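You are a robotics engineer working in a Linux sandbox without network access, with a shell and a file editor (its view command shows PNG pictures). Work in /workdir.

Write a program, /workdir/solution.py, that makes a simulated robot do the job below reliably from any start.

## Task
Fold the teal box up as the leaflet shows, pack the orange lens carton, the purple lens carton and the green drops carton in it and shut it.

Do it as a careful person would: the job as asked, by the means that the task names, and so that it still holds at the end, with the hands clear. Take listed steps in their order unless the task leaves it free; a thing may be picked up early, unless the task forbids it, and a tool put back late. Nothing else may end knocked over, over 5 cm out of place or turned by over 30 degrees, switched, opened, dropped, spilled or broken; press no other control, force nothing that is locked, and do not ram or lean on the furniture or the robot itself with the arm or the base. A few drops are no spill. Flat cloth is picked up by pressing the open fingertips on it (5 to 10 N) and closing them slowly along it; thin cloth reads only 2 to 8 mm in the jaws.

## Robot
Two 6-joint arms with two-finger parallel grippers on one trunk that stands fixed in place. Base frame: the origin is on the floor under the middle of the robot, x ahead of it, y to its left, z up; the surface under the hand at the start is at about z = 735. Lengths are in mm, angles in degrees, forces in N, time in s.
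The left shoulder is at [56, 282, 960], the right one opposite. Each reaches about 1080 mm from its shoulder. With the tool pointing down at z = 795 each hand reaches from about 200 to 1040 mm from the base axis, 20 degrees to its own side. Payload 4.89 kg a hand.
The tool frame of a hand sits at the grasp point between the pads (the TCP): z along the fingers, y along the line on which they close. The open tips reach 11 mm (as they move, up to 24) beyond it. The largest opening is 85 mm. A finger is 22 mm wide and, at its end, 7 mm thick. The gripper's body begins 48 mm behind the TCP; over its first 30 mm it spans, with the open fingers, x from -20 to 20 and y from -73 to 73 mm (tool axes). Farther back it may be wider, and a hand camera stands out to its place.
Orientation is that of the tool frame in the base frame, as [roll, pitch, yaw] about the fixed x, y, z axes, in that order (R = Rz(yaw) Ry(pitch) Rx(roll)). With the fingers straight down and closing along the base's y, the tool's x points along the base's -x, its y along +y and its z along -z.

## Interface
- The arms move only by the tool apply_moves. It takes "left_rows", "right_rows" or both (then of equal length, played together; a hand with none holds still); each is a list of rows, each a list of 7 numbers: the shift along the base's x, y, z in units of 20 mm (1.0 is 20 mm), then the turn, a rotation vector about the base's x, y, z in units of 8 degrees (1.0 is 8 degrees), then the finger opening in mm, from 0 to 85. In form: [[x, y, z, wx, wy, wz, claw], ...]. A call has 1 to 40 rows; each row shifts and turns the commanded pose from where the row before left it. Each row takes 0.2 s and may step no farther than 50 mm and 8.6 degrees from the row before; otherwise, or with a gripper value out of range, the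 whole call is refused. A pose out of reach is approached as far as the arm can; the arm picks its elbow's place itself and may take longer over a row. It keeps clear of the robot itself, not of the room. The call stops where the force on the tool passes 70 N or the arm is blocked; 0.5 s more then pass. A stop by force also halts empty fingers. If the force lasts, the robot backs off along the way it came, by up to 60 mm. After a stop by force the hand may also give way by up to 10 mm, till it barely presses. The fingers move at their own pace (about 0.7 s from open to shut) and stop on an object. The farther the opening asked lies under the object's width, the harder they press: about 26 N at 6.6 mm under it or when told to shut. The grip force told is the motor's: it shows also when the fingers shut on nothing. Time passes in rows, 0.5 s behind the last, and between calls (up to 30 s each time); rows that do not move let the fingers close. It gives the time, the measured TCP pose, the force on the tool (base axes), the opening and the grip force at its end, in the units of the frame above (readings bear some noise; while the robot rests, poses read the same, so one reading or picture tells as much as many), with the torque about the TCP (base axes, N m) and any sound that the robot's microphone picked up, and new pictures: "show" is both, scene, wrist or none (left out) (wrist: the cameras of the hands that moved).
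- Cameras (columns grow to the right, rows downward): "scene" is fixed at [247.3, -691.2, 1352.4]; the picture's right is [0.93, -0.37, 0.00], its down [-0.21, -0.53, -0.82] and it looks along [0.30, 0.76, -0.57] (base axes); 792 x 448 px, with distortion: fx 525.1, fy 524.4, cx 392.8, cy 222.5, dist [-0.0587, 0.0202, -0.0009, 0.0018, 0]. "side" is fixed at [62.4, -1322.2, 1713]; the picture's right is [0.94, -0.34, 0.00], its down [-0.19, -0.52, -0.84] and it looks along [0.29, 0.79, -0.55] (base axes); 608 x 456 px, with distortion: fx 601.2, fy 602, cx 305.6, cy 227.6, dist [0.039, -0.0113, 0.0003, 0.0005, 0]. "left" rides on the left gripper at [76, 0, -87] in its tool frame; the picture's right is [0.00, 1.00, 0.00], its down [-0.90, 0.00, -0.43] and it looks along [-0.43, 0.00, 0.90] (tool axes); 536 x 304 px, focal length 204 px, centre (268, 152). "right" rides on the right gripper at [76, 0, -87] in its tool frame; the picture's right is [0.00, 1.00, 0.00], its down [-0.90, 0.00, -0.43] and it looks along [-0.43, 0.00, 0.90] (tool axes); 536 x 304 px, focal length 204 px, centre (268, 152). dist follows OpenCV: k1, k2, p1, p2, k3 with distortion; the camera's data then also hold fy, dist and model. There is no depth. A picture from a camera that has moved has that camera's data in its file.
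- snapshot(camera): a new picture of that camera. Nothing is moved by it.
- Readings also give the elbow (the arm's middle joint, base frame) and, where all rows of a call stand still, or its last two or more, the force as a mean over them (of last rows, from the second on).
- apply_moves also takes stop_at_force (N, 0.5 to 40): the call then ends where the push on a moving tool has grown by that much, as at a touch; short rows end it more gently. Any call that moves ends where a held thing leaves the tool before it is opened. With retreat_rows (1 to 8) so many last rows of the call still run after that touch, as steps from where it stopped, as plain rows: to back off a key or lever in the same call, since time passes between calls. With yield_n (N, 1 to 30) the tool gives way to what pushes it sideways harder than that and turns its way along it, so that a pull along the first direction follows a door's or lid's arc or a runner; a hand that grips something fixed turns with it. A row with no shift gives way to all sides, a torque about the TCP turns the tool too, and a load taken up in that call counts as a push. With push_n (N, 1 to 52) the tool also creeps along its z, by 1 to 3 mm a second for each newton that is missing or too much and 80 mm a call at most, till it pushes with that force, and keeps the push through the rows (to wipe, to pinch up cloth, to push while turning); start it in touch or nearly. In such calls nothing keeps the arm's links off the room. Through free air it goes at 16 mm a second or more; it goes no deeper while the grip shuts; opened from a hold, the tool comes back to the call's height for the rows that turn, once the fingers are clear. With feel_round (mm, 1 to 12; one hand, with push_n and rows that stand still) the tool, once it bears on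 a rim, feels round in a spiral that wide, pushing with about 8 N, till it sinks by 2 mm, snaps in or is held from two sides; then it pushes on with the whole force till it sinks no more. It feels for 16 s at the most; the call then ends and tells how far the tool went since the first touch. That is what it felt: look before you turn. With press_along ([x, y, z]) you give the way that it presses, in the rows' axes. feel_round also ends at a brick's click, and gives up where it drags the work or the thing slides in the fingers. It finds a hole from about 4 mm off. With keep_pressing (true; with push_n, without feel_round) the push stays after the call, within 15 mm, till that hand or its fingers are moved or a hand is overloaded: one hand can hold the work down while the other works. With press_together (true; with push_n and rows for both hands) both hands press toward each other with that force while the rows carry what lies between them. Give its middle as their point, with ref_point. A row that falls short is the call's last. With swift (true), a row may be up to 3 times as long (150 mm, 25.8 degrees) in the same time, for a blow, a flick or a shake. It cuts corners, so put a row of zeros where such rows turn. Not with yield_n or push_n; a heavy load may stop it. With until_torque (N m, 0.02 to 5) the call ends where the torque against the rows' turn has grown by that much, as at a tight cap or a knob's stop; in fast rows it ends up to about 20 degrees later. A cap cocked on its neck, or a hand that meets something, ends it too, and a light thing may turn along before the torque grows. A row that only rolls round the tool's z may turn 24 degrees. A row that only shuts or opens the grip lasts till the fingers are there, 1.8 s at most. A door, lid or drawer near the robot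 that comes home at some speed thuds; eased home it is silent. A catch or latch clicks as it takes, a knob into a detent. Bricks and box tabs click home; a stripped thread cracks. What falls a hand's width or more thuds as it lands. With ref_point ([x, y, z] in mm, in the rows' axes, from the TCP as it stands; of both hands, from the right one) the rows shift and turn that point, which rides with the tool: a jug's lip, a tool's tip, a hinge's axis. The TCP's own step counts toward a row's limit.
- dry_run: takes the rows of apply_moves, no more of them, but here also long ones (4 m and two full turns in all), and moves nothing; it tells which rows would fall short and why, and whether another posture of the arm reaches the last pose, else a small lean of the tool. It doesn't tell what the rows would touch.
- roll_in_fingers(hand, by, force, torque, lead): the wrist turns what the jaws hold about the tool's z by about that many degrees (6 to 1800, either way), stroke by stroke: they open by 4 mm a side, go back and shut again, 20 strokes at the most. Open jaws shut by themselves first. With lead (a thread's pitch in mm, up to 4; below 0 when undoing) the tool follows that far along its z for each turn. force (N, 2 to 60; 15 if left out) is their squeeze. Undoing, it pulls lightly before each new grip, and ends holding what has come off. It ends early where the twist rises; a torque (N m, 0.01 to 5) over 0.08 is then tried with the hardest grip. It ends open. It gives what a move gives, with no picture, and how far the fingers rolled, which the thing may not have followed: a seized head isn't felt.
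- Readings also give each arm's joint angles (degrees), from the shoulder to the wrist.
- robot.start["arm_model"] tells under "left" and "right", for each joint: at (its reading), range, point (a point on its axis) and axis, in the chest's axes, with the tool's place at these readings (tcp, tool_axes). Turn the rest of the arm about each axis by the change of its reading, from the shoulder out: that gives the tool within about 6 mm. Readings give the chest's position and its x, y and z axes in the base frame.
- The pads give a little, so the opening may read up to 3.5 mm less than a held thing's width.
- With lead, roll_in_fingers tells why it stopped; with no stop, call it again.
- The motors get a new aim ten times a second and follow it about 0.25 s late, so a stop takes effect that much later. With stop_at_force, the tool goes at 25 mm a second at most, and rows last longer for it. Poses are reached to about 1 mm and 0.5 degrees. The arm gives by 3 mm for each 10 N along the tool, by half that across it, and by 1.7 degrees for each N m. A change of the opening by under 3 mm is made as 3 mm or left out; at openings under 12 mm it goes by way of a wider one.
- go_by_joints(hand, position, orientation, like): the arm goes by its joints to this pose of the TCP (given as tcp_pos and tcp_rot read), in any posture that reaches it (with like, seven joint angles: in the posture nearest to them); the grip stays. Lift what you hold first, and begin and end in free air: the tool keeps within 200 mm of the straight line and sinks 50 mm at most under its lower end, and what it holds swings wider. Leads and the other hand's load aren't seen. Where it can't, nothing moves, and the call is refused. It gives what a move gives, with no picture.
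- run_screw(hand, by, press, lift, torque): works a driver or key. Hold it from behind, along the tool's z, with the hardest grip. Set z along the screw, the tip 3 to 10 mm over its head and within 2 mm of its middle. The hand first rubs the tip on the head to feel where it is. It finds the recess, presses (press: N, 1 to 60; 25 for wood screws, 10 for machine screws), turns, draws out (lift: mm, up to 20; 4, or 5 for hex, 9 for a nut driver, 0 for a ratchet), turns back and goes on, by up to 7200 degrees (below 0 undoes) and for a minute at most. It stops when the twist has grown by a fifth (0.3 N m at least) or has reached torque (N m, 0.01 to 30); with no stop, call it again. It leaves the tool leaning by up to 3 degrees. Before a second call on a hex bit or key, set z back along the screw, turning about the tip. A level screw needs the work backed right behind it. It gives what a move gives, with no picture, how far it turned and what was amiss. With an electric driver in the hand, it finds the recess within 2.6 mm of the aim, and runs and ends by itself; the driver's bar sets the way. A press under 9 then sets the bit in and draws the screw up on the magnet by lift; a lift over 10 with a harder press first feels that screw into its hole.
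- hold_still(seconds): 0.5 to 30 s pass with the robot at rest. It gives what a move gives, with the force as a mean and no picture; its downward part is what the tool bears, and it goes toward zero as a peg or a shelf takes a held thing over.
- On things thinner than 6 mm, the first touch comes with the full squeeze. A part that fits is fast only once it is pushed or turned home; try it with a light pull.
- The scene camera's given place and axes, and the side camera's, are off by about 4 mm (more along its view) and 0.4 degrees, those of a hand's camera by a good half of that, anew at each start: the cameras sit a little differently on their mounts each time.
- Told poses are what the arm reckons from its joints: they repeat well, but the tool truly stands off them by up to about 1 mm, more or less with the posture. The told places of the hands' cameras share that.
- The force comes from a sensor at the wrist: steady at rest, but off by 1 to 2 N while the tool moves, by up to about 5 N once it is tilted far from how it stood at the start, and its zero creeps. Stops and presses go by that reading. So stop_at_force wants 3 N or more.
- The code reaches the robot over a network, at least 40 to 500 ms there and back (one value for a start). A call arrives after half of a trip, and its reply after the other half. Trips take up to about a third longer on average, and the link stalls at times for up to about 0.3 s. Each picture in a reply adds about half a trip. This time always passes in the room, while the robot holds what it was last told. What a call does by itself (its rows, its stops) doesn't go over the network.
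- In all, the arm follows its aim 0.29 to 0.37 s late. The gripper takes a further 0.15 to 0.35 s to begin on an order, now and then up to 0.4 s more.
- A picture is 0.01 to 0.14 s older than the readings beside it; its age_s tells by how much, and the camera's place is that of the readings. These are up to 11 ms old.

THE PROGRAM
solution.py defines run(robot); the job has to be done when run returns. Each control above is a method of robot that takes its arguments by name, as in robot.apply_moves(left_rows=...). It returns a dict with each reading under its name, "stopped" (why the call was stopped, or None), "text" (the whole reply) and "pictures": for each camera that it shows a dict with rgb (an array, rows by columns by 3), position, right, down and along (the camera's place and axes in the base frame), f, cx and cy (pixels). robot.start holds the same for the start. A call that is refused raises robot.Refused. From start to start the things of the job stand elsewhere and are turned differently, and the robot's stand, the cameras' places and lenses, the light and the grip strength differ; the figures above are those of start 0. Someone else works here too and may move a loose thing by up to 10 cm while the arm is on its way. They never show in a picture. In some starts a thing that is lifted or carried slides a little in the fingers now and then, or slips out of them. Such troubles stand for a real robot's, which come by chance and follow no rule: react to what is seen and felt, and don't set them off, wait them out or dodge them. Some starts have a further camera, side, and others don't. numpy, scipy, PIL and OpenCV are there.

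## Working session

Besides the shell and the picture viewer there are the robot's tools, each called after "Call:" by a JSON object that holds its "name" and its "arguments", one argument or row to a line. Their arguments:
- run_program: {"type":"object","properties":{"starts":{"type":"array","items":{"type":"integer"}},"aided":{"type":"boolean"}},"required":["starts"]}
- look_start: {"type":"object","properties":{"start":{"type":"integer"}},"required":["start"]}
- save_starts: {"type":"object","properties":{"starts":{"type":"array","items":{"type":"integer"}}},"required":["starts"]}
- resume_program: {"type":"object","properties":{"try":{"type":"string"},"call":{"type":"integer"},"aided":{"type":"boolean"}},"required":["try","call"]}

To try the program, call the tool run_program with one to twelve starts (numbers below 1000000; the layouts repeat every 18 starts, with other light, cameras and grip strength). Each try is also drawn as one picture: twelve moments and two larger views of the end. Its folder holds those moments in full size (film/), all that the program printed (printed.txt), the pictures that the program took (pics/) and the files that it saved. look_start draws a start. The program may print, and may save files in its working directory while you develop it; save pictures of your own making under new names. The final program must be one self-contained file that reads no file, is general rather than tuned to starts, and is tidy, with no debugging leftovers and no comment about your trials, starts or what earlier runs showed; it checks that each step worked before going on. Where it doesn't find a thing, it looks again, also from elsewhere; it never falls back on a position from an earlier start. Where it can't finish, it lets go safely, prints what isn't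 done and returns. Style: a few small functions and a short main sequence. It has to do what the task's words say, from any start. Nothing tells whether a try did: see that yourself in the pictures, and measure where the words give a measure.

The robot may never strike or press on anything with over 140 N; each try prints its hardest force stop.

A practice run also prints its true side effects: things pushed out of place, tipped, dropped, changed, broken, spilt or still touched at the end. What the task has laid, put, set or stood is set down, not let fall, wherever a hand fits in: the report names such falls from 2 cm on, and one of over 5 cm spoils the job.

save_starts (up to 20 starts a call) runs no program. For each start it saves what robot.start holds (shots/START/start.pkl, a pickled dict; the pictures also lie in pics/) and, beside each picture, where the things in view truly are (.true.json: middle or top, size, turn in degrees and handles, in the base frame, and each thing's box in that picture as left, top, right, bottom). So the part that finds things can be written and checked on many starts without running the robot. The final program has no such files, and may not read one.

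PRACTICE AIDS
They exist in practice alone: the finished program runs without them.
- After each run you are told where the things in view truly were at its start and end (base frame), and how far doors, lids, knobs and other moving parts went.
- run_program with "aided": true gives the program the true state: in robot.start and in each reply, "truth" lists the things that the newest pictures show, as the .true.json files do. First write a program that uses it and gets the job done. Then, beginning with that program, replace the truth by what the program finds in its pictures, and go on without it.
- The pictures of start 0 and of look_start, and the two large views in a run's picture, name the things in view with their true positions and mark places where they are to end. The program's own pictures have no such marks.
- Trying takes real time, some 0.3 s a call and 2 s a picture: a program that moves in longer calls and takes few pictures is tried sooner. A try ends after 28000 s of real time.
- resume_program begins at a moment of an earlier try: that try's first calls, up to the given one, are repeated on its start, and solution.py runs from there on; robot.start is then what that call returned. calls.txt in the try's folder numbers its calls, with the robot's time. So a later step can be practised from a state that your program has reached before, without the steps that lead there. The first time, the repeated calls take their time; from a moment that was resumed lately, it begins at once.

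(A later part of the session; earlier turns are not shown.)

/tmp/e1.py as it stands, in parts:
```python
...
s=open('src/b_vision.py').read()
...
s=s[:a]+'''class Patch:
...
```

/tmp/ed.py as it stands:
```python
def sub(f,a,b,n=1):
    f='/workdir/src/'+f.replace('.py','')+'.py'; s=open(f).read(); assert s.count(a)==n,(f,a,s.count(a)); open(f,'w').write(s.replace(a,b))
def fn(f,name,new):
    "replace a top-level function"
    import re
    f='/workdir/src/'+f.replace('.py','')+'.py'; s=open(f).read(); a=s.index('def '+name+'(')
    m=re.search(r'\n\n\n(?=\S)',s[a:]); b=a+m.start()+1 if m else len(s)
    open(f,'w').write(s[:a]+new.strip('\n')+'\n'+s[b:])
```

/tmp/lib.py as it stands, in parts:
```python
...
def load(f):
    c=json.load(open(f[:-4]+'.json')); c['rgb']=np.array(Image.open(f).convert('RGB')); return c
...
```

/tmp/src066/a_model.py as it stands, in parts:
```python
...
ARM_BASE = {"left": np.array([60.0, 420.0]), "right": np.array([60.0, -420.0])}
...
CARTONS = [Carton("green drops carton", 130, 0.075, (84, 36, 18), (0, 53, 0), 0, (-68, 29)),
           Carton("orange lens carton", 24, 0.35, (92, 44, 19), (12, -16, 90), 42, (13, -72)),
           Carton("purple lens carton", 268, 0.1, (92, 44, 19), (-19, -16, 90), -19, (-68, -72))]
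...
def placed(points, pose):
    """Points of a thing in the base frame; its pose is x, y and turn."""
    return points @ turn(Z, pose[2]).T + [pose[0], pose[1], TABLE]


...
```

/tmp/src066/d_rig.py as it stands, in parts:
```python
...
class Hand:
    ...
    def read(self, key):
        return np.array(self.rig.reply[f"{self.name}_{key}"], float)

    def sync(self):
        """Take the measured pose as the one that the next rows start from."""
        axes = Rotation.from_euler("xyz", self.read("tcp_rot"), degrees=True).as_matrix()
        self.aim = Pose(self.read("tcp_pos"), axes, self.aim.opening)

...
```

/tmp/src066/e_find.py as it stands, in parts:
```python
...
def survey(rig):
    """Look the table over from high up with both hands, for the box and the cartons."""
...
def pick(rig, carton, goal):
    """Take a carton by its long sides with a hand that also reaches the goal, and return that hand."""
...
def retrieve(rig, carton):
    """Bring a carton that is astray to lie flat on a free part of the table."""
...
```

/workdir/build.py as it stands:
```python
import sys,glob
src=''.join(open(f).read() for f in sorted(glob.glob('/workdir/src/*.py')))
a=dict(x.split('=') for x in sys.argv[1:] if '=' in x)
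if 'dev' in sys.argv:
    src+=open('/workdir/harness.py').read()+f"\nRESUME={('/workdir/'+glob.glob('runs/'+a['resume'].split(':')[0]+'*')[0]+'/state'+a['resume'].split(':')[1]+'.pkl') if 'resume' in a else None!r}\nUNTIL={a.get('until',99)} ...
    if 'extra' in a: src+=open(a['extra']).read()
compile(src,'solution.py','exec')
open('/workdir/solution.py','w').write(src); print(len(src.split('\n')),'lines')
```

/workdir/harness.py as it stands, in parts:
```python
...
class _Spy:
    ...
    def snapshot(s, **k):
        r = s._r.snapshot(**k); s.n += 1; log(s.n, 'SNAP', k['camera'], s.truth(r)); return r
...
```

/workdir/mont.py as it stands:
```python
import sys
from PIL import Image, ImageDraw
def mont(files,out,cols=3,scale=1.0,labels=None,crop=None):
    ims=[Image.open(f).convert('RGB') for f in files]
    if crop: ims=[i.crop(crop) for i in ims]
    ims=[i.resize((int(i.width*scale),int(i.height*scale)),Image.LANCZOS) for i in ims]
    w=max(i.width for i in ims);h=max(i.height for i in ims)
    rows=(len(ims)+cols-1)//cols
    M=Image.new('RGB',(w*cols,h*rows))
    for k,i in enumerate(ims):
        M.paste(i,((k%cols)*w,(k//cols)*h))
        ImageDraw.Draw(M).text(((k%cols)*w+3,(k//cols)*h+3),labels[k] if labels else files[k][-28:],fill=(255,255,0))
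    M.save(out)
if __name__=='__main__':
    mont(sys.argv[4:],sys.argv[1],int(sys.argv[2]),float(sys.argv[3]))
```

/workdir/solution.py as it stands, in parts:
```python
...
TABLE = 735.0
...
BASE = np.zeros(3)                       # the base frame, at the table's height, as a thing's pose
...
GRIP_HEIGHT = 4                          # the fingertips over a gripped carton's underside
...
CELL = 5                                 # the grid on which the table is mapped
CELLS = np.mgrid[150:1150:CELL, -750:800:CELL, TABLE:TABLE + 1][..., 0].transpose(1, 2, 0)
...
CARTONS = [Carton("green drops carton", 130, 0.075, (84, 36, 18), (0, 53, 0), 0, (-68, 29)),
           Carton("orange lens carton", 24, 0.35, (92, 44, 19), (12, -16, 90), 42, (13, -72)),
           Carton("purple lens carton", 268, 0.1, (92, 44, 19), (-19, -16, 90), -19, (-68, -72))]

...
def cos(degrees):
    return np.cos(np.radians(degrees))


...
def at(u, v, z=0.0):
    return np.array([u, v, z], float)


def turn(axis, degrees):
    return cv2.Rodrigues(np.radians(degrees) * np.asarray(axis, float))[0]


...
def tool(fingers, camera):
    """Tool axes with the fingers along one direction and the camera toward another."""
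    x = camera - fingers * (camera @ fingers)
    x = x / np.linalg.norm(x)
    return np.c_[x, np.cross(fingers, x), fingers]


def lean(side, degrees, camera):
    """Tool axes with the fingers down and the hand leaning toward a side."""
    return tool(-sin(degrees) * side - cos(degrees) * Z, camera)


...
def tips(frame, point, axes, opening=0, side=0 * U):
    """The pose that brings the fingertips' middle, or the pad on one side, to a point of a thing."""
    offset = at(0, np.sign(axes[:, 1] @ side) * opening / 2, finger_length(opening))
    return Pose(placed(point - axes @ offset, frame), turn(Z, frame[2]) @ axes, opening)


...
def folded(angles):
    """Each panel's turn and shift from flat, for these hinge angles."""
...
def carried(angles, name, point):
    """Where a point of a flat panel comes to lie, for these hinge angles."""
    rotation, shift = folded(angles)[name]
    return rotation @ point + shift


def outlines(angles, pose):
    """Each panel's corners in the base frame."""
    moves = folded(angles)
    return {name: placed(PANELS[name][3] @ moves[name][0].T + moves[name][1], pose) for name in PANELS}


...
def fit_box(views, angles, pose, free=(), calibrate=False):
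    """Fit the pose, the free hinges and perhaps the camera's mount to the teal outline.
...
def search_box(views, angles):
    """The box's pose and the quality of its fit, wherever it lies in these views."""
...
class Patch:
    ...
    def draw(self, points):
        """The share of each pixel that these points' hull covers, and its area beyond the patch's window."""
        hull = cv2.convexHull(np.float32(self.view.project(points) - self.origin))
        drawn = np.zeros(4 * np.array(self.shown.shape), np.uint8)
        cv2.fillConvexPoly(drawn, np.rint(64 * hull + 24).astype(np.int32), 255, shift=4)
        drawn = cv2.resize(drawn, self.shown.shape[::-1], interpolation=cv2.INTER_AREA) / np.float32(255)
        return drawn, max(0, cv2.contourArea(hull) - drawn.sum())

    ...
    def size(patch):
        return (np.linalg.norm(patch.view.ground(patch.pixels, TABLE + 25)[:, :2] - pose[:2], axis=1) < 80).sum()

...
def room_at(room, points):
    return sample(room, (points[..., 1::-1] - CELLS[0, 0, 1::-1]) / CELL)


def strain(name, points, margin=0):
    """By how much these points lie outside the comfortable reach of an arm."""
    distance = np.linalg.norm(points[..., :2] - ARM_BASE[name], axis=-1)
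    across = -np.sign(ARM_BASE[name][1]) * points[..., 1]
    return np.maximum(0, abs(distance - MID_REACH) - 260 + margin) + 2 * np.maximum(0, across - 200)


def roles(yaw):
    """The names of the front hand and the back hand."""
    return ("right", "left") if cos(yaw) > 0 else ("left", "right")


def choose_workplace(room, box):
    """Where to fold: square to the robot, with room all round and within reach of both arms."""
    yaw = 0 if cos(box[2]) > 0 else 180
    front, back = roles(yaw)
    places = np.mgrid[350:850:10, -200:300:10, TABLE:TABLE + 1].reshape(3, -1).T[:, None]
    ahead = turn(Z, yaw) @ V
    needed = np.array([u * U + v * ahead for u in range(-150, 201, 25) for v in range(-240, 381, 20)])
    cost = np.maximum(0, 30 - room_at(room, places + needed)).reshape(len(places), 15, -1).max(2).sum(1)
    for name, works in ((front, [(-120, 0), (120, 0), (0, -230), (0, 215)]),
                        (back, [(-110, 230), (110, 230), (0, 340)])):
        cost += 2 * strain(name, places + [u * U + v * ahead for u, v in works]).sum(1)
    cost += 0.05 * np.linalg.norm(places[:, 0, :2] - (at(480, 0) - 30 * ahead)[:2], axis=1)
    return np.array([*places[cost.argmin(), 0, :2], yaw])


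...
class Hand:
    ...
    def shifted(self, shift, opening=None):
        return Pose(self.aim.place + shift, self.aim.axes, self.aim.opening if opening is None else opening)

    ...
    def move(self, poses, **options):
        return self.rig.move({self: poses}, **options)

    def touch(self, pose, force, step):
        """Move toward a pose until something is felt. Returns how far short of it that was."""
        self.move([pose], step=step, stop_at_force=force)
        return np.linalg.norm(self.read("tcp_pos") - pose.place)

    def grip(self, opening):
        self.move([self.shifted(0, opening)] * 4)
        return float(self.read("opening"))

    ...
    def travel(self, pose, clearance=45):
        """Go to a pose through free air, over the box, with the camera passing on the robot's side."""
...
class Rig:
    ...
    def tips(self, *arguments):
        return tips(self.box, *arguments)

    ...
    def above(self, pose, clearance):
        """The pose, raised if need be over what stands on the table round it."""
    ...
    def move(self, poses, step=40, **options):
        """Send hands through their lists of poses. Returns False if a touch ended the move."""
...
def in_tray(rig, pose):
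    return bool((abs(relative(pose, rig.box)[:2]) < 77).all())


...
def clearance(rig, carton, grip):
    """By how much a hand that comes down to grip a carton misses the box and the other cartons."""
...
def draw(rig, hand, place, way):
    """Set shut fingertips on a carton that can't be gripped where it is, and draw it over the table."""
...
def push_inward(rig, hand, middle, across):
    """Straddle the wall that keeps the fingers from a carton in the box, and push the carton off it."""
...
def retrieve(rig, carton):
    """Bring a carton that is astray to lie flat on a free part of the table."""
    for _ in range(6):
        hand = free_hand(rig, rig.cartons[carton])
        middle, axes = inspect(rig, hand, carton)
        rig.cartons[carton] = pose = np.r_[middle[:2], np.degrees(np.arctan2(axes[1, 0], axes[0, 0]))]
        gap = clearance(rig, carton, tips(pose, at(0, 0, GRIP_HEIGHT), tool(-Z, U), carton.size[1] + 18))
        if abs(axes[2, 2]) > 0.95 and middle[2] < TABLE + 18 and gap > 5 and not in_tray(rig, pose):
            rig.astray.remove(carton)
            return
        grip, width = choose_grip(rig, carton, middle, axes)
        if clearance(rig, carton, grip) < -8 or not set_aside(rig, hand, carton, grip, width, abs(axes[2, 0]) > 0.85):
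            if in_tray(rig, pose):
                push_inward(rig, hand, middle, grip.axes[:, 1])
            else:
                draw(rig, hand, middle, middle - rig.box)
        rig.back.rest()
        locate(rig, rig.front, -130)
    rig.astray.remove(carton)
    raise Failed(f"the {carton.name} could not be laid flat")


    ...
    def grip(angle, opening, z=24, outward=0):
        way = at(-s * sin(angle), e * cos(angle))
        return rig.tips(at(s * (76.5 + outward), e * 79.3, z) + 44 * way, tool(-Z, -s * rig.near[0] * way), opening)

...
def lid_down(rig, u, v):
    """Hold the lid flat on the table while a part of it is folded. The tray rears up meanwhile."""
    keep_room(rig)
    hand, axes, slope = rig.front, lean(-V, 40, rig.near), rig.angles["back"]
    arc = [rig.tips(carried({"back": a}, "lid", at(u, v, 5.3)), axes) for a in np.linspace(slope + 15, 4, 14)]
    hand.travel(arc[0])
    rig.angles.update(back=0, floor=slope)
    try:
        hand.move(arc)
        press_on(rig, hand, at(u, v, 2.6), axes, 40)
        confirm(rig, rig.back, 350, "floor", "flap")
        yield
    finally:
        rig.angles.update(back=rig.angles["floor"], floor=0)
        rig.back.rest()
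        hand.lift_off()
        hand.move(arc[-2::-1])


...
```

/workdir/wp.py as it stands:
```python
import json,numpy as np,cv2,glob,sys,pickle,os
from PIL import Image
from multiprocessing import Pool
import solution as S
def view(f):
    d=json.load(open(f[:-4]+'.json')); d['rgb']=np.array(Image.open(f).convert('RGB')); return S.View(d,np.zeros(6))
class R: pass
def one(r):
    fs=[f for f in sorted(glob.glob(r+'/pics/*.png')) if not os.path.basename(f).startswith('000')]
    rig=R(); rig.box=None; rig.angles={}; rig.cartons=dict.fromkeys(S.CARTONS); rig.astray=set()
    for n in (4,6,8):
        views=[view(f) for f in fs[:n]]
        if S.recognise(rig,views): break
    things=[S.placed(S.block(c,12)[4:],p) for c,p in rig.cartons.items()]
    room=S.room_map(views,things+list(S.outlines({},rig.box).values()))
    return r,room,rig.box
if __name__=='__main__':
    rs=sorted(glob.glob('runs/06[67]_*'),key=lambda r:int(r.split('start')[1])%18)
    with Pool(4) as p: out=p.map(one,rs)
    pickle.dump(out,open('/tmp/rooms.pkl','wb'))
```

```bash
cd /workdir; for s in 17 3 4 8 13 2; do echo == $s; grep -E "choose_workplace|back=|floor=|=====.*(wing|flap|pack|back wall)" runs/063_start$s/log.txt | cut -c1-150 | head -24; done
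```

```text
== 17
      choose_workplace [690.  70. 180.] 0.4s
===== 8 raise the back wall state 193
      fit_box [ 701.9   72.6 -179. ] q1.00 back=-0.4 flap=-0.4 2.5s
      fit_box [ 702.1   72.3 -179. ] q0.99 back=-0.2 flap=28.0 1.9s
      fit_box [ 703.7   73.  -179.3] q0.74 back=40.5 2.3s
===== 9 fold one wing of the lid state 226
      fit_box [ 704.3   70.1 -179.1] q0.98 floor=30.4 flap=1.3 2.6s
===== 10 fold the other wing of the lid state 246
      fit_box [ 704.2   69.9 -178.9] q0.95 floor=27.3 flap=3.2 2.6s
===== 11 fold the lid's flap state 266
      fit_box [ 705.3   68.9 -178.9] q0.96 floor=30.5 flap=4.0 2.8s
===== 12 pack the cartons state 286
      fit_box [ 706.3   72.5 -179.4] q0.77 back=37.1 3.2s
      fit_box [ 706.1   73.  -179.4] q0.76 back=36.8 2.4s
      fit_box [ 706.2   72.2 -179.3] q0.79 back=37.4 2.8s
      fit_box [ 706.2   72.8 -179.3] q0.78 back=37.4 2.6s
      fit_box [ 706.2   72.9 -179.3] q0.79 back=37.0 3.0s
== 3
      choose_workplace [410. -40.   0.] 0.4s
===== 8 raise the back wall state 182
      fit_box [414.7 -36.3   0.8] q0.91 back=0.1 flap=-0.9 2.7s
      fit_box [414.6 -36.    0.8] q0.95 back=0.3 flap=26.5 2.3s
      fit_box [415.8 -36.7   0.8] q0.74 back=41.8 2.7s
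===== 9 fold one wing of the lid state 215
      fit_box [415.5 -29.5  -0.2] q0.95 floor=21.2 flap=1.8 2.4s
===== 10 fold the other wing of the lid state 235
      fit_box [416.6 -29.2   0. ] q0.97 floor=17.5 flap=2.7 2.3s
===== 11 fold the lid's flap state 255
      fit_box [417.1 -27.8  -0.1] q0.99 floor=19.0 flap=5.7 2.1s
===== 12 pack the cartons state 275
      fit_box [417.6 -30.1  -0.1] q0.82 back=22.8 2.7s
      fit_box [417.6 -30.1  -0.2] q0.80 back=22.5 2.4s
      fit_box [417.6 -30.3  -0.1] q0.78 back=22.3 2.4s
      fit_box [417.7 -30.3  -0.2] q0.78 back=22.7 2.9s
== 4
      choose_workplace [ 440. -110.    0.] 0.3s
===== 8 raise the back wall state 195
      fit_box [ 445.3 -106.3   -0.6] q0.87 back=0.1 flap=-0.4 2.8s
      fit_box [ 445.9 -105.3   -0.6] q0.99 back=0.3 flap=25.9 2.5s
      fit_box [ 448.2 -106.8   -0.6] q0.72 back=42.2 2.1s
===== 9 fold one wing of the lid state 228
      fit_box [ 447.3 -104.3   -0.6] q0.98 floor=21.4 flap=2.0 2.8s
===== 10 fold the other wing of the lid state 248
      fit_box [ 448.4 -103.8   -0.4] q0.98 floor=22.2 flap=4.1 2.1s
===== 11 fold the lid's flap state 268
      fit_box [ 448.8 -102.9   -0.6] q0.97 floor=22.0 flap=6.4 2.5s
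===== 12 pack the cartons state 288
      fit_box [ 449.4 -106.4   -0.7] q0.74 back=31.3 3.1s
      fit_box [ 449.5 -106.3   -0.7] q0.74 back=31.5 2.8s
      fit_box [ 449.3 -106.2   -0.7] q0.79 back=31.8 2.0s
      fit_box [ 449.3 -106.1   -0.6] q0.74 back=31.7 2.8s
== 8
      choose_workplace [440. -30.   0.] 0.5s
===== 8 raise the back wall state 195
      fit_box [443.9 -24.3   0.1] q0.94 back=-0.1 flap=-0.3 2.7s
      fit_box [444.  -24.1   0.1] q0.99 back=0.1 flap=27.3 2.6s
      fit_box [444.7 -24.3   0.6] q0.73 back=43.1 2.7s
===== 9 fold one wing of the lid state 228
      fit_box [445.  -17.6  -0.5] q0.99 floor=21.6 flap=2.5 2.6s
===== 10 fold the other wing of the lid state 248
      fit_box [446.  -17.4  -0.4] q0.97 floor=19.3 flap=3.2 2.2s
===== 11 fold the lid's flap state 268
      fit_box [446.1 -16.3  -0.5] q0.96 floor=20.7 flap=6.4 2.0s
===== 12 pack the cartons state 288
      fit_box [446.3 -19.3  -0.5] q0.79 back=24.1 3.2s
      fit_box [446.3 -18.9  -0.5] q0.81 back=23.4 2.6s
      fit_box [446.4 -19.1  -0.5] q0.78 back=22.6 2.1s
      fit_box [446.2 -18.9  -0.6] q0.78 back=22.9 2.2s
== 13
      choose_workplace [470. -30.   0.] 0.5s
===== 8 raise the back wall state 194
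      fit_box [477.6 -28.6   0.2] q1.00 back=0.0 flap=0.8 2.2s
      fit_box [478.4 -28.7   0.2] q0.99 back=0.1 flap=27.2 1.6s
      fit_box [479.7 -29.3   0.4] q0.73 back=40.5 2.3s
===== 9 fold one wing of the lid state 227
      fit_box [478.9 -24.5  -0.1] q0.99 floor=23.4 flap=2.7 2.6s
===== 10 fold the other wing of the lid state 247
      fit_box [479.9 -24.3   0.1] q0.99 floor=22.5 flap=3.2 2.2s
===== 11 fold the lid's flap state 267
      fit_box [480.1 -23.1  -0.1] q0.98 floor=22.5 flap=5.8 2.3s
===== 12 pack the cartons state 287
      fit_box [480.7 -26.4  -0. ] q0.80 back=24.6 1.8s
      fit_box [480.9 -26.3  -0.1] q0.81 back=24.1 2.2s
      fit_box [481.1 -26.4  -0.1] q0.81 back=24.3 2.0s
      fit_box [481.2 -26.3   0. ] q0.80 back=23.8 2.3s
== 2
      choose_workplace [460. -30.   0.] 0.1s
===== 8 raise the back wall state 194
      fit_box [462.6 -25.7   0.5] q0.98 back=-0.0 flap=0.2 2.4s
      fit_box [462.8 -25.9   0.5] q0.95 back=0.2 flap=26.7 2.3s
      fit_box [465.  -25.5   0.8] q0.73 back=41.3 2.2s
===== 9 fold one wing of the lid state 227
      fit_box [464.3 -21.9   0. ] q0.98 floor=23.0 flap=1.6 2.9s
===== 10 fold the other wing of the lid state 247
      fit_box [465.1 -22.1   0.2] q0.94 floor=20.8 flap=1.9 2.0s
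===== 11 fold the lid's flap state 267
      fit_box [465.9 -21.    0.1] q0.97 floor=20.9 flap=4.9 2.3s
===== 12 pack the cartons state 287
      fit_box [466.4 -21.9   0.3] q0.78 back=24.6 2.9s
      fit_box [466.5 -21.7   0.3] q0.78 back=24.3 2.7s
      fit_box [466.5 -22.    0.3] q0.80 back=23.7 2.6s
      fit_box [466.7 -21.9   0.3] q0.80 back=24.3 2.9s
```

```bash
cd /workdir; python3 - <<'E'
import pickle,numpy as np
import solution as S
from solution import *
def choose(room, box, w):
    yaw = 0 if cos(box[2]) > 0 else 180
    front, back = roles(yaw)
    places = np.mgrid[350:850:10, -200:300:10, TABLE:TABLE + 1].reshape(3, -1).T[:, None]
    ahead = turn(Z, yaw) @ V
    needed = np.array([u * U + v * ahead for u in range(-150, 201, 25) for v in range(-240, 381, 20)])
    cost = w*np.maximum(0, 30 - room_at(room, places + needed)).reshape(len(places), 15, -1).max(2).sum(1)
    for name, works in ((front, [(-120, 0), (120, 0), (0, -230), (0, 215)]),
                        (back, [(-110, 230), (110, 230), (0, 340)])):
        cost += 2 * strain(name, places + [u * U + v * ahead for u, v in works]).sum(1)
    cost += 0.05 * np.linalg.norm(places[:, 0, :2] - (at(480, 0) - 30 * ahead)[:2], axis=1)
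    return np.array([*places[cost.argmin(), 0, :2], yaw])
for r,room,box in pickle.load(open('/tmp/rooms.pkl','rb')):
    print(r[5:],int(r.split('start')[1])%18,*[choose(room,box,w)[:2] for w in (1,2,3,5,10)])
    if int(r.split('start')[1])%18==17:
        import cv2
        im=np.uint8(np.clip(room*3,0,255)); im=cv2.cvtColor(cv2.resize(im,None,fx=3,fy=3,interpolation=0),cv2.COLOR_GRAY2BGR)
        for w,c in ((1,(0,0,255)),(5,(0,200,0))):
            for corners in outlines({},choose(room,box,w)).values():
                cv2.polylines(im,[np.int32(3*(corners[:,1::-1]-CELLS[0,0,1::-1])/CELL)],True,c)
        cv2.imwrite('v/room%s.png'%r.split('start')[1],im[::-1,::-1])
E
python3 mont.py v/rooms.png 2 0.9 v/room107.png v/room89.png
```

```text
066_start72 0 [450. -30.] [450. -30.] [450. -30.] [450. -30.] [450. -30.]
066_start73 1 [480. -30.] [480. -30.] [480. -30.] [480. -30.] [480. -30.]
067_start74 2 [460. -30.] [460. -30.] [460. -30.] [460. -30.] [460. -30.]
067_start75 3 [410. -40.] [410. -40.] [410. -40.] [410. -40.] [410. -40.]
067_start94 4 [ 440. -190.] [ 440. -190.] [ 440. -190.] [ 440. -190.] [ 440. -190.]
066_start76 4 [ 430. -110.] [ 430. -110.] [ 430. -110.] [ 430. -110.] [ 430. -110.]
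067_start77 5 [490. -30.] [490. -30.] [490. -30.] [490. -30.] [490. -30.]
067_start60 6 [480. -30.] [480. -30.] [480. -30.] [480. -30.] [480. -30.]
066_start78 6 [480. -30.] [480. -30.] [480. -30.] [480. -30.] [480. -30.]
066_start79 7 [460. -30.] [460. -30.] [460. -30.] [460. -30.] [460. -30.]
067_start80 8 [440. -90.] [440. -90.] [440. -90.] [440. -90.] [440. -90.]
067_start62 8 [ 450. -120.] [ 450. -120.] [ 450. -120.] [ 450. -120.] [ 450. -120.]
066_start81 9 [460. -30.] [460. -30.] [460. -30.] [460. -30.] [460. -30.]
066_start82 10 [470. -30.] [470. -30.] [470. -30.] [470. -30.] [470. -30.]
067_start64 10 [460. -30.] [460. -30.] [460. -30.] [460. -30.] [460. -30.]
066_start83 11 [490. -30.] [490. -30.] [490. -30.] [490. -30.] [490. -30.]
067_start84 12 [480. -30.] [480. -30.] [480. -30.] [480. -30.] [480. -30.]
067_start103 13 [460. -30.] [460. -30.] [460. -30.] [460. -30.] [460. -30.]
066_start85 13 [470. -30.] [470. -30.] [470. -30.] [470. -30.] [470. -30.]
066_start86 14 [480. -30.] [480. -30.] [480. -30.] [480. -30.] [480. -30.]
066_start87 15 [480. -30.] [480. -30.] [480. -30.] [480. -30.] [480. -30.]
067_start88 16 [490. -30.] [490. -30.] [490. -30.] [490. -30.] [490. -30.]
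067_start107 17 [660.  40.] [660.  40.] [660.  40.] [660.  40.] [660.  40.]
066_start89 17 [690.  70.] [690.  70.] [690.  70.] [690.  70.] [690.  70.]
```

View /workdir/v/rooms.png

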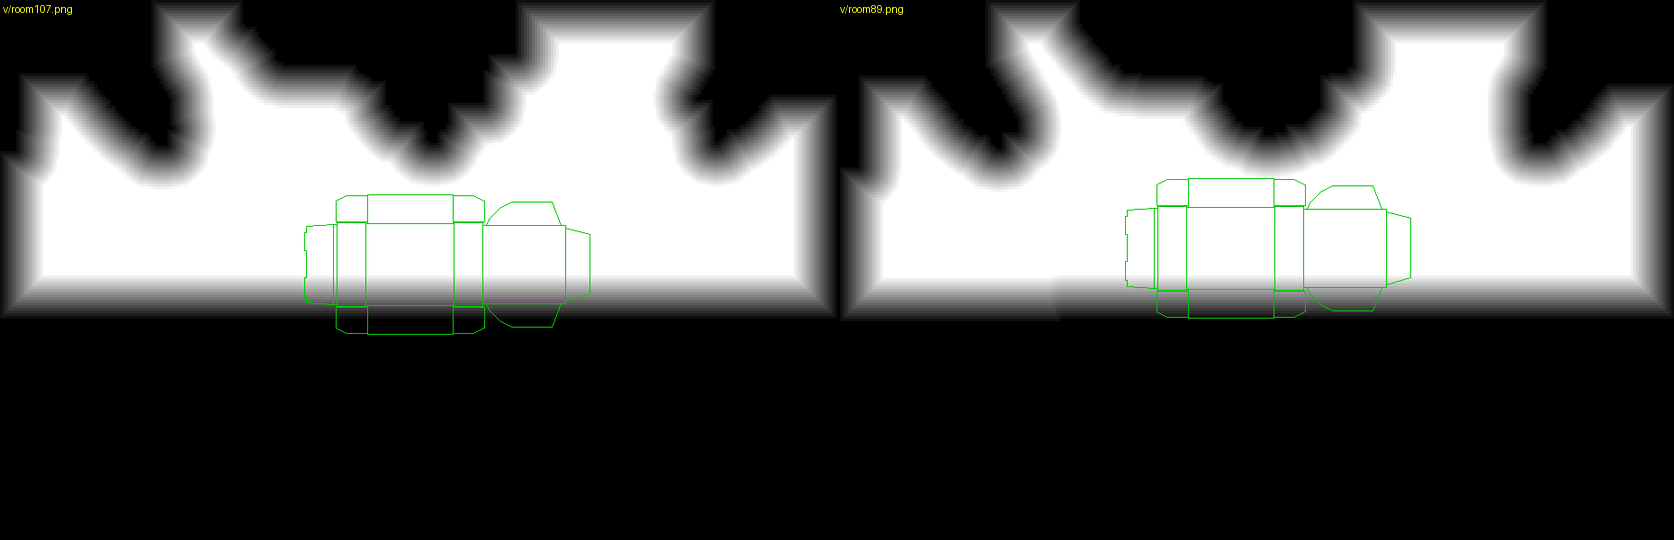

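```bash
cd /workdir; ls shots | tr '\n' ' '; python3 - <<'E'
import json,glob
for f in glob.glob('shots/17/pics/*scene*.true.json')+glob.glob('shots/17/*scene*.true.json'):
    for t in json.load(open(f)):
        if 'teal box ' not in t.get('name',''): print({k:v for k,v in t.items() if k!='box'})
E
r=runs/067_start107/pics; python3 mont.py v/107d.png 3 0.9 $r/003_left.png $r/004_right.png $r/007_left.png $r/008_right.png $r/000_scene.png $r/000_side.png
```

```text
0 1 10 11 12 13 14 15 16 17 2 3 4 5 6 7 8 9 Traceback (most recent call last):
  File "<stdin>", line 4, in <module>
AttributeError: 'str' object has no attribute 'get'
```

View /workdir/v/107d.png

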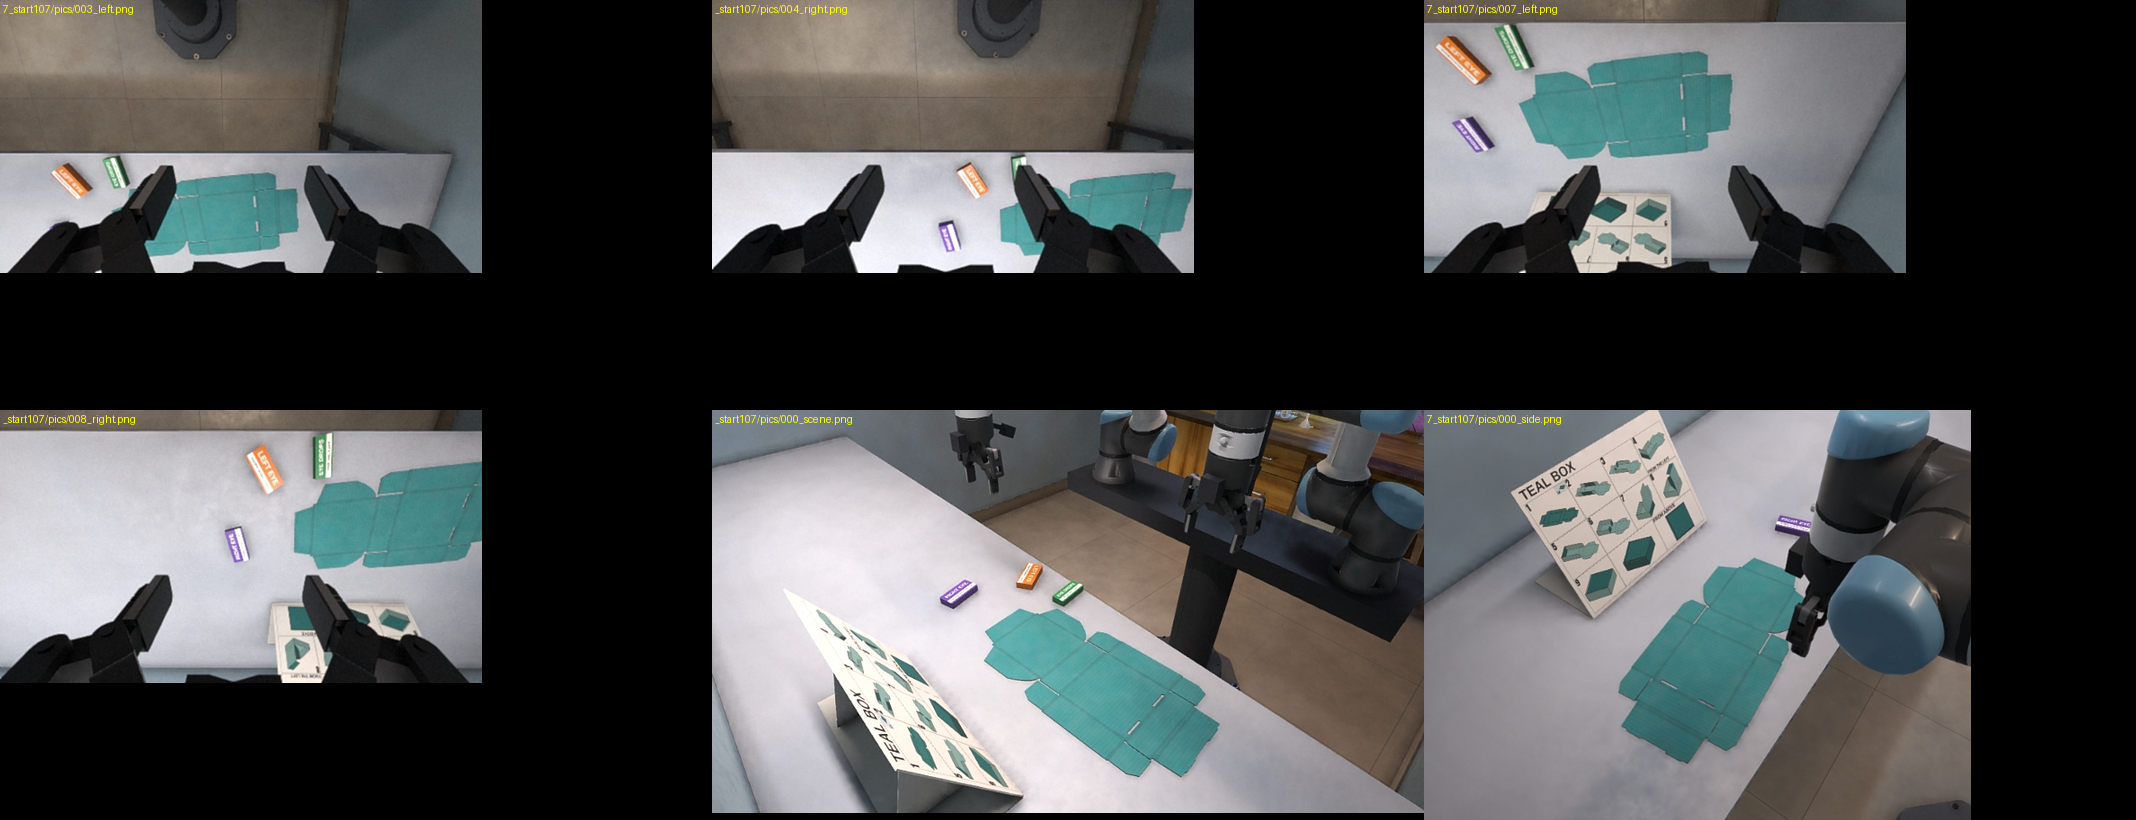

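```bash
cd /workdir; python3 - <<'E'
exec(open('/workdir/ed.py').read())
import inspect; print(open('/workdir/ed.py').read())
E
cat lg.sh; ls runs/067_start74/pics | grep png | head -40 | tr '\n' ' '; grep snapshot runs/067_start74/calls.txt | head -30 | tr '\n' ';'; ls runs/063_start2/*.pkl
```

```text
def sub(f,a,b,n=1):
    f='/workdir/src/'+f.replace('.py','')+'.py'; s=open(f).read(); assert s.count(a)==n,(f,a,s.count(a)); open(f,'w').write(s.replace(a,b))
def fn(f,name,new):
    "replace a top-level function"
    import re
    f='/workdir/src/'+f.replace('.py','')+'.py'; s=open(f).read(); a=s.index('def '+name+'(')
    m=re.search(r'\n\n\n(?=\S)',s[a:]); b=a+m.start()+1 if m else len(s)
    open(f,'w').write(s[:a]+new.strip('\n')+'\n'+s[b:])

sed -E 's/head pan.*//; s/ (FW|IW|L[BFS][E]|R[BFS][E]|[LR]S|WT)=[-0-9]+//g; s/ [opg]\[[-0-9, ]+\][-0-9^]+//g' runs/$1*/log.txt | cut -c1-${2:-150}
000_left.png 000_right.png 000_scene.png 000_side.png 003_left.png 004_right.png 007_left.png 008_right.png 012_right.png 019_right.png 028_right.png 034_right.png 044_right.png 051_right.png 060_left.png 061_right.png 063_left.png 064_right.png 081_left.png 082_right.png 085_left.png 086_right.png 090_left.png 093_left.png 095_left.png 099_right.png 102_right.png 104_right.png 111_right.png 124_right.png 132_right.png 145_right.png 153_right.png 177_right.png 185_right.png 203_right.png 207_right.png 217_left.png 235_left.png 243_left.png 3 4.0 s snapshot;4 4.5 s snapshot;6 7.4 s snapshot;7 7.8 s snapshot;10 36.9 s snapshot;15 47.7 s snapshot;22 61.0 s snapshot;27 71.6 s snapshot;34 88.0 s snapshot;39 100.8 s snapshot;46 115.5 s snapshot;47 116.0 s snapshot;49 118.8 s snapshot;50 119.2 s snapshot;63 166.0 s snapshot;64 166.4 s snapshot;66 169.2 s snapshot;67 169.7 s snapshot;70 184.8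 s snapshot;72 190.0 s snapshot;74 194.9 s snapshot;77 209.6 s snapshot;79 214.8 s snapshot;81 219.8 s snapshot;87 237.0 s snapshot;98 271.1 s snapshot;105 285.6 s snapshot;116 318.6 s snapshot;123 333.6 s snapshot;144 397.7 s snapshot;runs/063_start2/state0.pkl
runs/063_start2/state116.pkl
runs/063_start2/state137.pkl
runs/063_start2/state151.pkl
runs/063_start2/state167.pkl
runs/063_start2/state174.pkl
runs/063_start2/state194.pkl
runs/063_start2/state227.pkl
runs/063_start2/state247.pkl
runs/063_start2/state267.pkl
runs/063_start2/state287.pkl
runs/063_start2/state353.pkl
runs/063_start2/state374.pkl
runs/063_start2/state376.pkl
runs/063_start2/state81.pkl
runs/063_start2/state98.pkl
```

```bash
cd /workdir; python3 - <<'E'
exec(open('/workdir/ed.py').read())
sub('c_place','''    cost = np.maximum(0, 30 - room_at(room, places + needed)).reshape(len(places), 15, -1).max(2).sum(1)
''','''    weights = np.where(lines <= 150, 5, 1)    # the fingertips need table under them; the rest is room for the hands
    cost = np.maximum(0, 30 - room_at(room, places + needed)).reshape(len(places), len(lines), -1).max(2) @ weights
''')
sub('c_place','''    ahead = turn(Z, yaw) @ V
    needed = np.array([u * U + v * ahead for u in range(-150, 201, 25) for v in range(-240, 381, 20)])
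''','''    ahead, lines = turn(Z, yaw) @ V, np.arange(-150, 201, 25)
    needed = np.array([u * U + v * ahead for u in lines for v in range(-240, 381, 20)])
''')
sub('a_model','(13, -72))','(13, -69))')
sub('a_model','(-68, -72))','(-68, -69))')
sub('f_fold','''    """Hold the lid flat on the table while a part of it is folded. The tray rears up meanwhile."""
''','''    """Hold the lid flat on the table while a part of it is folded. The tray rears up, and is tipped back after."""
''')
sub('f_fold','''    hand.travel(arc[0])
    rig.angles.update(back=0, floor=slope)
''','''    tip_back = [rig.tips(carried({"floor": a}, "floor", at(0, -72, 56)), axes) for a in range(90, 4, -5)]
    hand.travel(arc[0])
    rig.angles.update(back=0, floor=slope)
''')
sub('f_fold','hand.move(arc[-2::-1])','hand.move(arc[-2::-1] + tip_back)')
fn('e_find','draw','''def draw(rig, hand, place, way, length=45):
    """Set shut fingertips on a carton that can't be gripped where it is, and draw it along."""
    way = at(*way[:2]) / np.hypot(*way[:2])
    axes = lean(way, 20, -U)
    hand.travel(rig.above(tips(BASE, at(*place[:2], 100), axes), 30))
    hand.touch(tips(BASE, at(*place[:2], 8), axes), 4, 5)
    hand.move([hand.aim] * 4 + [hand.shifted(length * way)] * 3, step=2.5, push_n=6, press_along=[0, 0, -1])


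def finger_room(rig, carton, pose):
    return clearance(rig, carton, tips(pose, at(0, 0, GRIP_HEIGHT), tool(-Z, U), carton.size[1] + 18))


def draw_free(rig, hand, carton, pose):
    """Draw a carton that lies flat in the box sideways, to where the fingers fit in on both its sides."""
    across = turn(Z, pose[2]) @ V
    shift = max(range(-26, 27, 4), key=lambda d: min(finger_room(rig, carton, pose + d * across), 4) - abs(d) / 100)
    draw(rig, hand, pose, shift * across, abs(shift) + 2)
''')
sub('e_find','''        gap = clearance(rig, carton, tips(pose, at(0, 0, GRIP_HEIGHT), tool(-Z, U), carton.size[1] + 18))
        if abs(axes[2, 2]) > 0.95 and middle[2] < TABLE + 18 and gap > 5 and not in_tray(rig, pose):
''','''        flat = abs(axes[2, 2]) > 0.95 and middle[2] < TABLE + 18
        if flat and finger_room(rig, carton, pose) > 5 and not in_tray(rig, pose):
''')
sub('e_find','''            if in_tray(rig, pose):
                push_inward(rig, hand, middle, grip.axes[:, 1])
            else:
                draw(rig, hand, middle, middle - rig.box)
''','''            if not in_tray(rig, pose):
                draw(rig, hand, middle, middle - rig.box)
            elif flat:
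                draw_free(rig, hand, carton, pose)
            else:
                push_inward(rig, hand, middle, grip.axes[:, 1])
''')
E
python3 build.py; awk 'length>120' solution.py; python3 - <<'E'
import pickle,numpy as np,json
from PIL import Image
import solution as S
from wp import view
rooms=pickle.load(open('/tmp/rooms.pkl','rb'))
print([(int(r.split('start')[1]),*S.choose_workplace(room,box)[:2].astype(int).tolist()) for r,room,box in rooms])
st=pickle.load(open('runs/063_start2/state287.pkl','rb'))
print(st['angles'],st['box'],st['cartons'],st['roles'],st['number'])
p='runs/067_start74/pics/'
box=np.array([460.,-30,0])
for name,fs in (('left',('090','093','095')),('right',('099','102','104'))):
    vs=[view(p+f+'_'+name+'.png') for f in fs]
    box,q=S.search_box(vs,{})
    box,_,m,q=S.fit_box(vs,{},box,calibrate=True); print(box,m,q)
    st['hands'][name]=(m,False,st['hands'][name][2])
st['room']=[room for r,room,b in rooms if r.endswith('74')][0]
st['workplace']=box
pickle.dump(st,open('runs/067_start74/state354.pkl','wb'))
E
```

```text
1360 lines
[(72, 450, -30), (73, 480, -30), (74, 460, -30), (75, 410, -40), (94, 440, -190), (76, 430, -110), (77, 490, -30), (60, 480, -30), (78, 480, -30), (79, 460, -30), (80, 440, -90), (62, 450, -120), (81, 460, -30), (82, 470, -30), (64, 460, -30), (83, 490, -30), (84, 480, -30), (103, 460, -30), (85, 470, -30), (86, 480, -30), (87, 480, -30), (88, 490, -30), (107, 710, 90), (89, 720, 100)]
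{'flap': np.float64(57.4377201868362), 'floor': 0, ('wing', -1): np.float64(96.5055767433774), ('wing', 1): np.float64(96.98135343707511), 'back': np.float64(20.94905584237101), 'inner': 90, 'front': 90, ('side', -1): 90, ('side', 1): 90, ('ear', 1, -1): 89, ('ear', -1, -1): 89, 'top': 90, ('ear', 1, 1): 89, ('ear', -1, 1): 89} [ 4.65848365e+02 -2.00610462e+01  7.72595920e-02] {'green drops carton': array([ 454.64231047, -394.49185433,  269.91851337]), 'orange lens carton': array([ 575.10433081, -393.93893599,   90.04167666]), 'purple lens carton': array([ 436.2490826 , -513.15926276,   90.06214696])} ('right', 'left') 12
[460.25075617 -28.68756726   0.46505389] [-0.37241133 -1.4121584   1.04386143  0.56760815  4.75593426 -0.3302382 ] 0.9767827529021559
[ 4.61501277e+02 -2.80183879e+01  4.36296902e-01] [ 1.86694734 -0.2726096  -2.77203158  5.79028483 -0.72481272 -0.80159922] 0.970873786407767
```

```bash
cd /workdir; cat > dev7.py <<'E'

LIMIT = 2600
WATCH = ('draw',)
G_, O_, P_ = CARTONS
def _inbox(rig, u, v, yaw): return np.r_[placed(at(u, v), rig.box)[:2], rig.box[2] + yaw]
def _begin(rig):
    for h in rig.hands.values():
        h.aim = h.aim._replace(opening=85); h.sync()
    rig.cartons = {G_: _inbox(rig, 0, 53, 0), O_: _inbox(rig, 42, -16, 90), P_: _inbox(rig, -19, -16, 90)}
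    rig.astray = {P_}
    survey(rig)
    retrieve(rig, P_)
def _drop(rig, carton, u, v, yaw):
    goal = _inbox(rig, u, v, yaw); hand = pick(rig, carton, goal); w = carton.size[1]
    axes = tool(-Z, -np.sign(cos(goal[2] + 10 * np.sign(ARM_BASE[hand.name][1]))) * U)
    hand.travel(tips(goal, at(0, 0, 66), axes, w - 4), clearance=8); hand.grip(w + 3)
    hand.move([hand.shifted(70 * Z)]); rig.astray.add(carton); rig.cartons[carton] = goal
    rig.robot.snapshot(camera='scene')
    retrieve(rig, carton)
STEPS = STEPS[:12] + [('begin', _begin), ('drop wall', _drop, P_, -48, -16, 90), STEPS[12], STEPS[13], STEPS[14]]
E
python3 build.py dev resume=067_start74:354 extra=dev7.py
```

```text
1471 lines
```

Call:
{"name": "resume_program", "arguments": {
  "try": "067_start74",
  "call": 354,
  "aided": true
}}

```text
start 74: the program ran to its end; ended at 2601 s after 542 calls; force stops 0; side effects: lenses right was dropped, not set down; picture: runs/068_start74/film.png
truly, at the start (base frame, mm): teal box middle [452.0, 145.0, 736.0], turned 1.0 degrees; orange lens carton middle [559.0, -322.0, 744.0], turned 42.0 degrees; teal box inside top [452.0, 146.0, 738.0], turned 1.0 degrees; purple lens carton middle [389.0, -286.0, 744.0], turned -69.0 degrees; green drops carton middle [567.0, -116.0, 744.0], turned -111.0 degrees; teal box right front ear middle [557.0, 38.0, 736.0], turned to -0.0 degrees (shut 90.0, open 0.0); teal box right side middle [556.0, 146.0, 736.0], turned to -0.0 degrees (shut 90.0, open 0.0); teal box front wall middle [454.0, 36.0, 736.0], turned to -0.0 degrees (shut 90.0, open 0.0); teal box wall top middle [454.0, 6.0, 736.0], turned to -0.0 degrees (shut 90.0, open 0.0); box leaflet middle [813.0, 43.0, 868.0],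 turned -85.0 degrees; teal box inner wall middle [454.0, -23.0, 736.0], turned to -0.0 degrees (shut 90.0, open 0.0); teal box right back ear middle [554.0, 253.0, 736.0], turned to 0.0 degrees (shut 90.0, open 0.0); teal box back wall middle [451.0, 253.0, 736.0], turned to -0.0 degrees (shut 90.0, open 0.0); teal box left front ear middle [351.0, 36.0, 736.0], turned to -0.0 degrees (shut 90.0, open 0.0); teal box left side middle [349.0, 144.0, 736.0], turned to -0.0 degrees (shut 90.0, open 0.0); teal box left back ear middle [348.0, 251.0, 736.0], turned to 0.0 degrees (shut 90.0, open 0.0)
truly, at the end (base frame, mm): teal box middle [394.0, -6.0, 736.0], turned -5.0 degrees; orange lens carton middle [422.0, -24.0, 747.0], turned 83.0 degrees; teal box inside top [394.0, -5.0, 738.0], turned -5.0 degrees; purple lens carton middle [376.0, -26.0, 747.0], turned -97.0 degrees; green drops carton middle [397.0, 47.0, 747.0], turned 175.0 degrees; teal box wall top middle [388.0, -85.0, 789.0], turned to 91.7 degrees (shut 90.0, open 0.0); teal box inner wall middle [388.0, -81.0, 763.0], turned to 87.6 degrees (shut 90.0, open 0.0); teal box front wall middle [387.0, -88.0, 763.0], turned to 89.5 degrees (shut 90.0, open 0.0); teal box left front ear middle [340.0, -81.0, 763.0], turned to 89.6 degrees (shut 90.0, open 0.0); teal box right front ear middle [435.0, -88.0, 763.0], turned to 89.6 degrees (shut 90.0, open 0.0); teal box left side middle [317.0, 0.0, 763.0], turned to 89.4 degrees (shut 90.0, open 0.0); teal box right side middle [470.0, -12.0, 763.0], turned to 89.4 degrees (shut 90.0, open 0.0); teal box left back ear middle [353.0, 77.0, 763.0], turned to 87.5 degrees (shut 90.0, open 0.0); teal box right back ear middle [448.0, 69.0, 763.0], turned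 to 87.4 degrees (shut 90.0, open 0.0); teal box back wall middle [402.0, 98.0, 750.0], turned to 29.4 degrees (shut 90.0, open 0.0); teal box left lid wing middle [338.0, 188.0, 818.0], turned to 91.8 degrees (shut 90.0, open 0.0)
truly, parts that move: teal box right front ear turns from 90 (shut) to 0 (open) degrees: -0 at the start, -27.9 to 150.8 on the way, 89.6 at the end; teal box right side turns from 90 (shut) to 0 (open) degrees: -0 at the start, -0 to 147 on the way, 89.4 at the end; teal box front wall turns from 90 (shut) to 0 (open) degrees: -0 at the start, -0.1 to 90.5 on the way, 89.5 at the end; teal box wall top turns from 90 (shut) to 0 (open) degrees: -0 at the start, -0.1 to 94.8 on the way, 91.7 at the end; teal box inner wall turns from 90 (shut) to 0 (open) degrees: -0 at the start, -0 to 125.9 on the way, 87.6 at the end; teal box right back ear turns from 90 (shut) to 0 (open) degrees: 0 at the start, -27.9 to 150.8 on the way, 87.4 at the end; teal box back wall turns from 90 (shut) to 0 (open) degrees: -0 at the start, -1.1 to 90.5 on the way, 29.4 at the end; teal box left front ear turns from 90 (shut) to 0 (open) degrees: -0 at the start, -21.9 to 150.8 on the way, 89.6 at the end
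Could not begin: the purple lens carton could not be laid flat
Could not begin: the purple lens carton could not be laid flat
Could not begin: the purple lens carton was not where it had been seen
Could not begin: the purple lens carton could not be laid flat
EXCEPTION  apply_moves
    if r['t'] > LIMIT: raise RuntimeError('time limit')
                       ^^^^^^^^^^^^^^^^^^^^^^^^^^^^^^^^
RuntimeError: time limit
```

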